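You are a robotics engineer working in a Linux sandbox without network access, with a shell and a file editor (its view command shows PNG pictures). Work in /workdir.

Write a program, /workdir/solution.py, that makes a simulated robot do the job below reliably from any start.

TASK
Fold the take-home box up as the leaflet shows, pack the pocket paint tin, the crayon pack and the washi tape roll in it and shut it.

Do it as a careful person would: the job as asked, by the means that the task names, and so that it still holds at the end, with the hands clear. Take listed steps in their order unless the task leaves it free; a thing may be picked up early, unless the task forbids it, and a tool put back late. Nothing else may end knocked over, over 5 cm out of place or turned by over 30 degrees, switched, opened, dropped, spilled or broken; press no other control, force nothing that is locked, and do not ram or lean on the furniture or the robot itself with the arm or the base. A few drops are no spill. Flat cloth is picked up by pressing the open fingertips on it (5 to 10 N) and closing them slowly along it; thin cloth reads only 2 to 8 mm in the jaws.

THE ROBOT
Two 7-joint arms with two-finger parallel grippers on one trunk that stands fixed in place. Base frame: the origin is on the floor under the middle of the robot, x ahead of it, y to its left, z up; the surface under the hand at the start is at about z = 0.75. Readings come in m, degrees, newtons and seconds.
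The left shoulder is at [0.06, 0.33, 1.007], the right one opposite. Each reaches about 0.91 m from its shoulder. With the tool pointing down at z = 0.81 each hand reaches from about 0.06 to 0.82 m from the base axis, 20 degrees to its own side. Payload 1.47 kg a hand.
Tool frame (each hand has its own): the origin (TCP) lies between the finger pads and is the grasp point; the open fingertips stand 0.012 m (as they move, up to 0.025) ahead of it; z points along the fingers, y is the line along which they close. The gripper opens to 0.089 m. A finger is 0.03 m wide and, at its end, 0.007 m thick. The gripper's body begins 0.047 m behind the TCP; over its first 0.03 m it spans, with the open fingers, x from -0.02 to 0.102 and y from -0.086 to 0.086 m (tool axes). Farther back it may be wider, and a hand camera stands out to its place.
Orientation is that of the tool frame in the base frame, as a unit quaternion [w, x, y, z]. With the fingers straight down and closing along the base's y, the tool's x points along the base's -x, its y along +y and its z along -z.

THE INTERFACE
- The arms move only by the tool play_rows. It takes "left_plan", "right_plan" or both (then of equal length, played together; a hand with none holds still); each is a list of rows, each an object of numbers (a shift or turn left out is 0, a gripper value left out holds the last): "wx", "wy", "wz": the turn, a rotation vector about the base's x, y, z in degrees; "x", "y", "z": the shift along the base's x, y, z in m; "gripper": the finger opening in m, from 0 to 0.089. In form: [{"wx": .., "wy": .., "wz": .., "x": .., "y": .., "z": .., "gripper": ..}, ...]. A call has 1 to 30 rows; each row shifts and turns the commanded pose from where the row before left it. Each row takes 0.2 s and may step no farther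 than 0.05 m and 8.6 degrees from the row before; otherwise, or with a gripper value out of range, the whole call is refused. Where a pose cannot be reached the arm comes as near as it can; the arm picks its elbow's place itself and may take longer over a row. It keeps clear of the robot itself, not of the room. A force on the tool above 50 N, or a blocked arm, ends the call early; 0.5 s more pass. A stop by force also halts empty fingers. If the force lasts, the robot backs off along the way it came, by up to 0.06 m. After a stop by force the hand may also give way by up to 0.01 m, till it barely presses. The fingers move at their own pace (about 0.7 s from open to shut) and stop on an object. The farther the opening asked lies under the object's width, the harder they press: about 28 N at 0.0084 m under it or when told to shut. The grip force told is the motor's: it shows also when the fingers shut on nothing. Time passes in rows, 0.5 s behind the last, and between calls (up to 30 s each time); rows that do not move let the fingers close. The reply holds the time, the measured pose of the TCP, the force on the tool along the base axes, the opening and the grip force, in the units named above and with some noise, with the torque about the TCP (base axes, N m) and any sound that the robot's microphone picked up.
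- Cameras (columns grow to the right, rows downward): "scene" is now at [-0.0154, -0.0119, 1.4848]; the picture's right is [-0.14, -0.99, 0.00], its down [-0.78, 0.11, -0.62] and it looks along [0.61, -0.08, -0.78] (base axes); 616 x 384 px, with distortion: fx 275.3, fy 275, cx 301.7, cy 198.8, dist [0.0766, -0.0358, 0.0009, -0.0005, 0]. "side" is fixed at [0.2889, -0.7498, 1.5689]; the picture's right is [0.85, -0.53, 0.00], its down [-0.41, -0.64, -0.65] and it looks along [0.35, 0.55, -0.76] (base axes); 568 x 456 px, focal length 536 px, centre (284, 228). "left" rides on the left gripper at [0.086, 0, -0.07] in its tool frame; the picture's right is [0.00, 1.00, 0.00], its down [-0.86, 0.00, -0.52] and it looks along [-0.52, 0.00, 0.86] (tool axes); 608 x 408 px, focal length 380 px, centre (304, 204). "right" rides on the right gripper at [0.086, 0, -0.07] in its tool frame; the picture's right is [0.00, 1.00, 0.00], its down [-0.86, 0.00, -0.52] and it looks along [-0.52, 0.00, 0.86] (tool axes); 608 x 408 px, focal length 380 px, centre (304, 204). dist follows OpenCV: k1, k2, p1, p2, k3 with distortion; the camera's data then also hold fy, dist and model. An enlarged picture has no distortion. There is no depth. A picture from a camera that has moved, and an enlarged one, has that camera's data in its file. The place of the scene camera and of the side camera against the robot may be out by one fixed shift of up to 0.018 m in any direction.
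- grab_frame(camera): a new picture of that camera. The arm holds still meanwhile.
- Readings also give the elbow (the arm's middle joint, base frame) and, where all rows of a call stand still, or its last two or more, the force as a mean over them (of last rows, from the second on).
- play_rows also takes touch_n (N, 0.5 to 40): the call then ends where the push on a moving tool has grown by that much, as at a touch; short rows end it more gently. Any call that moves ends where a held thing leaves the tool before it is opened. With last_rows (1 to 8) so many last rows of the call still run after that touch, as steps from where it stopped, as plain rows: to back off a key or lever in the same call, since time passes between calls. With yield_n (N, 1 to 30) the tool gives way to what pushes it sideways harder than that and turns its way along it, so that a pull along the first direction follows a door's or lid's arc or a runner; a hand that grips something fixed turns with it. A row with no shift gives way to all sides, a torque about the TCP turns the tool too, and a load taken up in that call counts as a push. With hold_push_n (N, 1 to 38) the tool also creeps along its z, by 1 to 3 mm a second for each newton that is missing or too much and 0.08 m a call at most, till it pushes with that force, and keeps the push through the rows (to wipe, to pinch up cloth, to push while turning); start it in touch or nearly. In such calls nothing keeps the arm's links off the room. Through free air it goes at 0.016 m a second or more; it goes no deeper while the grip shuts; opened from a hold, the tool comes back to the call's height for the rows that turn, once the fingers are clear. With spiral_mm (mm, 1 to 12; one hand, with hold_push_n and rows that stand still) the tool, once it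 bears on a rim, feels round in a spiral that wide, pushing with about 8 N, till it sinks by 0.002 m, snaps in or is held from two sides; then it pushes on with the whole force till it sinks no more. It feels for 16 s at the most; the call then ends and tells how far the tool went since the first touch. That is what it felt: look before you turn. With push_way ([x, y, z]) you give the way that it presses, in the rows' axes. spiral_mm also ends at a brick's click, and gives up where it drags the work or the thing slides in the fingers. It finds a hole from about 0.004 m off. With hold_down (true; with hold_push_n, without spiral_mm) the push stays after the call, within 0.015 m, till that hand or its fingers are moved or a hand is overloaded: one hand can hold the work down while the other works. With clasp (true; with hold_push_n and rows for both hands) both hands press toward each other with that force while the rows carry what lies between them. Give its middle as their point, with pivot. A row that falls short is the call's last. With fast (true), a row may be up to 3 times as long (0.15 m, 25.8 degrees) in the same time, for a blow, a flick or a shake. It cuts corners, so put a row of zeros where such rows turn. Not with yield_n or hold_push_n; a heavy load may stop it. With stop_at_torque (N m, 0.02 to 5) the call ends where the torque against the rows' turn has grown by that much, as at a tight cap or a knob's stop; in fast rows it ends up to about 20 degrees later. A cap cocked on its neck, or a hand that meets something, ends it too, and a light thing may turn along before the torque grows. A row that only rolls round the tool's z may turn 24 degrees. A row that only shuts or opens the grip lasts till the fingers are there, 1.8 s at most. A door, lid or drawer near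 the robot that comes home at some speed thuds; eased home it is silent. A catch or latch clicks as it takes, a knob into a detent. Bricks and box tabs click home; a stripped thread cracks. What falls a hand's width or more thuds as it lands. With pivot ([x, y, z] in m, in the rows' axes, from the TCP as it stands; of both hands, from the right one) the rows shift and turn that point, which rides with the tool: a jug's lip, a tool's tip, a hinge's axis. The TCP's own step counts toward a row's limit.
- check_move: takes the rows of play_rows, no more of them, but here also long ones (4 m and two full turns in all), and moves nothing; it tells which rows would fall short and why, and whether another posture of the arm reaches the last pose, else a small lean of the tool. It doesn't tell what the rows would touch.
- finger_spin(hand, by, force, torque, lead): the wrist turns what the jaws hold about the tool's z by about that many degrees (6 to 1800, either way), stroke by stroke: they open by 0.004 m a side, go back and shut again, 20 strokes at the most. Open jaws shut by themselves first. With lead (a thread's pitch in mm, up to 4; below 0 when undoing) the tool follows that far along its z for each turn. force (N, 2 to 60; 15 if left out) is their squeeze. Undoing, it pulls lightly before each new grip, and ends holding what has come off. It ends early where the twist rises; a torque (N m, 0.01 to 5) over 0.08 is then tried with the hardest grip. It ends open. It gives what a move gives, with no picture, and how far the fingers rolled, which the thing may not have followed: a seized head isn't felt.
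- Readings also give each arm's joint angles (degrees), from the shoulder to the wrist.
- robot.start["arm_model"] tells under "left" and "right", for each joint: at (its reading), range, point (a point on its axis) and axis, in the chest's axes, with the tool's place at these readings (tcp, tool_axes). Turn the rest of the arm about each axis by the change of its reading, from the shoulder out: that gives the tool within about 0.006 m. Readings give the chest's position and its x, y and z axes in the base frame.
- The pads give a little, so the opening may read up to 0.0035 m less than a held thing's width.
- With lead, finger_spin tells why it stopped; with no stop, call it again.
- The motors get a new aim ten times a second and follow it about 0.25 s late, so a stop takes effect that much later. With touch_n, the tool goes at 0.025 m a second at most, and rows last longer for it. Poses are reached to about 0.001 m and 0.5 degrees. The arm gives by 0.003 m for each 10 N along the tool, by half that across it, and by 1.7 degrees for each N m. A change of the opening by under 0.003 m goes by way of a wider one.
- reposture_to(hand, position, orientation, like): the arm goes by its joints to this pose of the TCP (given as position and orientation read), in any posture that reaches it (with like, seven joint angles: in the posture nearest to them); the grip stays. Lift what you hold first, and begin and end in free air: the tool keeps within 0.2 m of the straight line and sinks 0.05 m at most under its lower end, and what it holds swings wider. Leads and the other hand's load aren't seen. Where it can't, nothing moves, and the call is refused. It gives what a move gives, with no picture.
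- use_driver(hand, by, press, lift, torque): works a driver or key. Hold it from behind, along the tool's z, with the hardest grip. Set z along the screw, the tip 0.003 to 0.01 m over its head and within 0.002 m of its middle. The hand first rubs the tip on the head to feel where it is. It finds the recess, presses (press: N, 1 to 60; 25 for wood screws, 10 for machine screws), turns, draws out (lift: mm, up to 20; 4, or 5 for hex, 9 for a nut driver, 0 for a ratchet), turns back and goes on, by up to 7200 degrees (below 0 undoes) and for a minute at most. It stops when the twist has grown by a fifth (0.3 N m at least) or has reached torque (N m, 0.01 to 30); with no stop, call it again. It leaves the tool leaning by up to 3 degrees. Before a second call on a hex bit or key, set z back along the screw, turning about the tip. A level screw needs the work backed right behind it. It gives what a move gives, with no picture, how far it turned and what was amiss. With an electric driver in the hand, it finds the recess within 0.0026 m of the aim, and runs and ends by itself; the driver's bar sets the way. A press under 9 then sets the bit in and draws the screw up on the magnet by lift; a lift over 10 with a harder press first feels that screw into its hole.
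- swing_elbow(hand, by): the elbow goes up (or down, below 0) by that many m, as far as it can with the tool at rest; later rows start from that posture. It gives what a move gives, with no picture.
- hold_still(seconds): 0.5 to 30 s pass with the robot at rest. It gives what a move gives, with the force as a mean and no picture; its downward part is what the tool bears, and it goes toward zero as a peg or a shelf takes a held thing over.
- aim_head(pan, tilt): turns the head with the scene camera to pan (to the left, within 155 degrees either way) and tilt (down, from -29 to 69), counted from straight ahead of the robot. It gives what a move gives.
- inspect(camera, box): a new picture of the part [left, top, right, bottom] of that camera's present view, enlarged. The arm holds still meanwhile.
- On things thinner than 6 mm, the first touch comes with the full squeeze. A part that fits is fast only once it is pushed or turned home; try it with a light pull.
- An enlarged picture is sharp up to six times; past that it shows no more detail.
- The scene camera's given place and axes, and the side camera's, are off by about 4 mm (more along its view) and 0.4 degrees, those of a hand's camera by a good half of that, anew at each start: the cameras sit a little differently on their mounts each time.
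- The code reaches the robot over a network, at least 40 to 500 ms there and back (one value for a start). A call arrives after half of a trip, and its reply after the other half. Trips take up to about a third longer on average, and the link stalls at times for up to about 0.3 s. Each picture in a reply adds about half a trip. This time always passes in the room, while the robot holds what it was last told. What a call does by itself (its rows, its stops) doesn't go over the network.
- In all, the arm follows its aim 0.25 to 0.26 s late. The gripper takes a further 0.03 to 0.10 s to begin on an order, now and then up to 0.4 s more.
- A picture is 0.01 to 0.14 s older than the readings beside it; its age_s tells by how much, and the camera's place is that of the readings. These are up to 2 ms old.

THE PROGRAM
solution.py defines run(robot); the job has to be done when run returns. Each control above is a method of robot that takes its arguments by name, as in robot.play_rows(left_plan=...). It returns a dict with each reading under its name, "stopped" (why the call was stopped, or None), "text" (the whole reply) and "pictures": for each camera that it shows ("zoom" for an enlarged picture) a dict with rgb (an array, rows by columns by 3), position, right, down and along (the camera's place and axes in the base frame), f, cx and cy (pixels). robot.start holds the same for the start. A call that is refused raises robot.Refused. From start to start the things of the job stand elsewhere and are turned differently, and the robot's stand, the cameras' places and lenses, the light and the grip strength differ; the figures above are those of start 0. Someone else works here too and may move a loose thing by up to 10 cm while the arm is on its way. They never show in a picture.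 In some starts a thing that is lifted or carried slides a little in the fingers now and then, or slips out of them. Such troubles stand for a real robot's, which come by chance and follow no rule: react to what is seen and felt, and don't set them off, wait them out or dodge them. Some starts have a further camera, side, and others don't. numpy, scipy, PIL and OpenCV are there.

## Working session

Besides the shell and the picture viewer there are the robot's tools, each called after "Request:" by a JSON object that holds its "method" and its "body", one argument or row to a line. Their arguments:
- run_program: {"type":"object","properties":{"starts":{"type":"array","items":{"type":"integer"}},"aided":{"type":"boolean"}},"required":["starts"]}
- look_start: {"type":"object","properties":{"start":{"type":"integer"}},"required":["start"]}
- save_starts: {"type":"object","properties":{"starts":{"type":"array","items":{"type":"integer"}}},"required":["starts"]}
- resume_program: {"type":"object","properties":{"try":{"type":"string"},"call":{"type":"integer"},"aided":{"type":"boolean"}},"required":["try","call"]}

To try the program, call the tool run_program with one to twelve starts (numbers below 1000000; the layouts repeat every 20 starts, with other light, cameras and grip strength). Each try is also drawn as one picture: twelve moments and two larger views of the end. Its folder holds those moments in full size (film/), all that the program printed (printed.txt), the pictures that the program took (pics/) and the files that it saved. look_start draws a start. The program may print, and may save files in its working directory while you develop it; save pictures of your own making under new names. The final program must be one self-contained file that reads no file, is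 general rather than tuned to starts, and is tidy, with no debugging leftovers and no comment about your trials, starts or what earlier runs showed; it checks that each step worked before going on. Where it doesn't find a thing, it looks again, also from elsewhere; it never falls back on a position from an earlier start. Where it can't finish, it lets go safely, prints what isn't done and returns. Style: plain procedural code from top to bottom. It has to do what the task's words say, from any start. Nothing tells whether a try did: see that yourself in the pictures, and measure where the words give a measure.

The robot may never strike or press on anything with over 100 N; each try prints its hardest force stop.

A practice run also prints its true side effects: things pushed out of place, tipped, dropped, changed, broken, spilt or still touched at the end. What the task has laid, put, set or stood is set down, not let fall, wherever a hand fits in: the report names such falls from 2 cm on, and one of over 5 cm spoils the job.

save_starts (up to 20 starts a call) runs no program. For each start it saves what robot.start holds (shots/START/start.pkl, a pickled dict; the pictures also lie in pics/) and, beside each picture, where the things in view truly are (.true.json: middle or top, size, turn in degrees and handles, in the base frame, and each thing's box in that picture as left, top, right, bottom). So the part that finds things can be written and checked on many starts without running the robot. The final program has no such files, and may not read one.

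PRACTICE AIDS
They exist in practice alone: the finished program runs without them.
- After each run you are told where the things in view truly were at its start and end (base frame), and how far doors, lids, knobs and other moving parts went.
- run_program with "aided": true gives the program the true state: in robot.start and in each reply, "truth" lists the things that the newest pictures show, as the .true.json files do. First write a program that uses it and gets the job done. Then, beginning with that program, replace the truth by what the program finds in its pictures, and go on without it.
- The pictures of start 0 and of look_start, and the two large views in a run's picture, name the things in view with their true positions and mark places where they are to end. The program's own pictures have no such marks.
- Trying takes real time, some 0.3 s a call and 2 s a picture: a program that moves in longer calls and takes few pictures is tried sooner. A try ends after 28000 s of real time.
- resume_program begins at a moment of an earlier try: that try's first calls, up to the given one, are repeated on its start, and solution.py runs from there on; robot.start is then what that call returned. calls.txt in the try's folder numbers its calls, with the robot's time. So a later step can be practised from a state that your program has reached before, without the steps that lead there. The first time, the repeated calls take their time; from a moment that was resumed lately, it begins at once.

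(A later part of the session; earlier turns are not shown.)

View /tmp/end113.png

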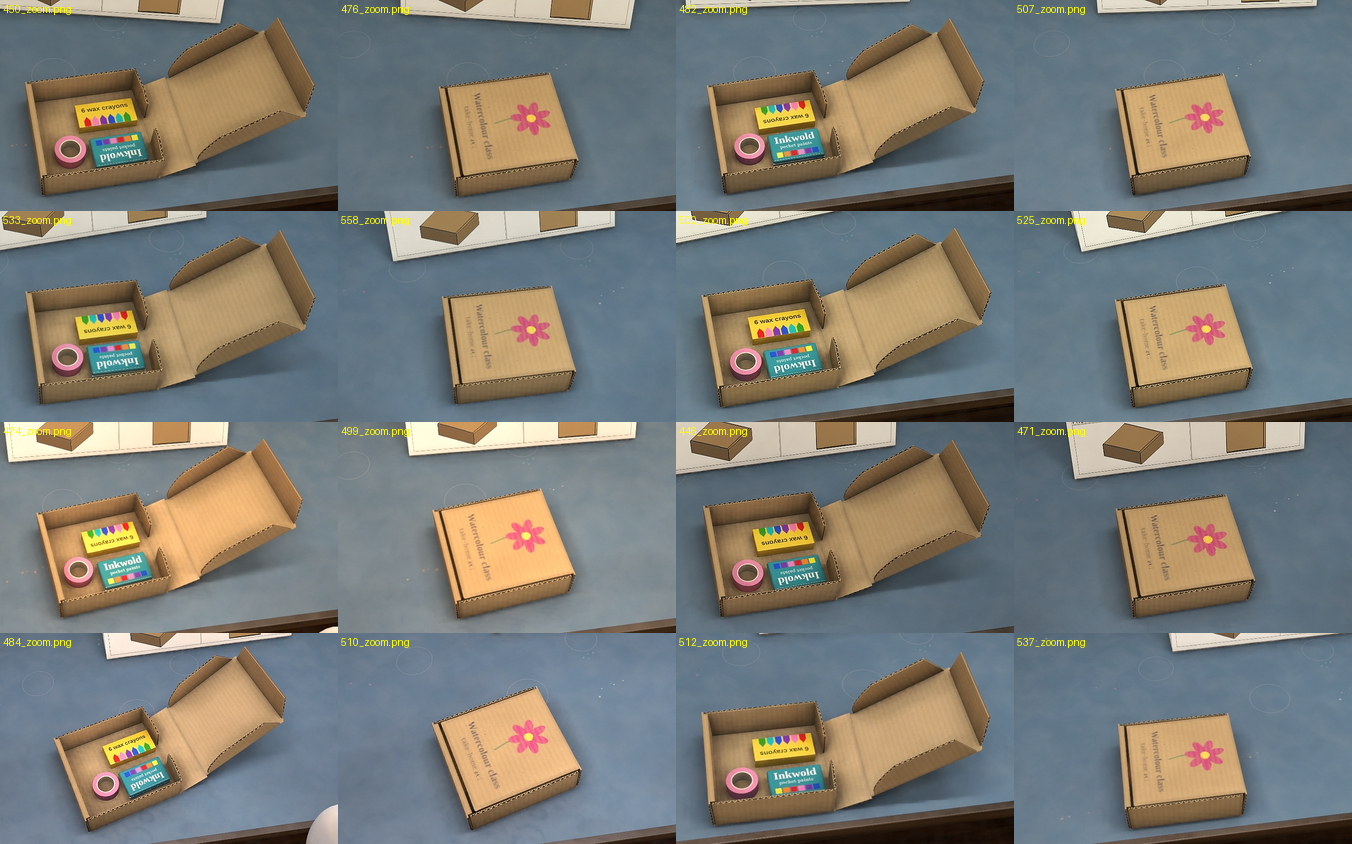

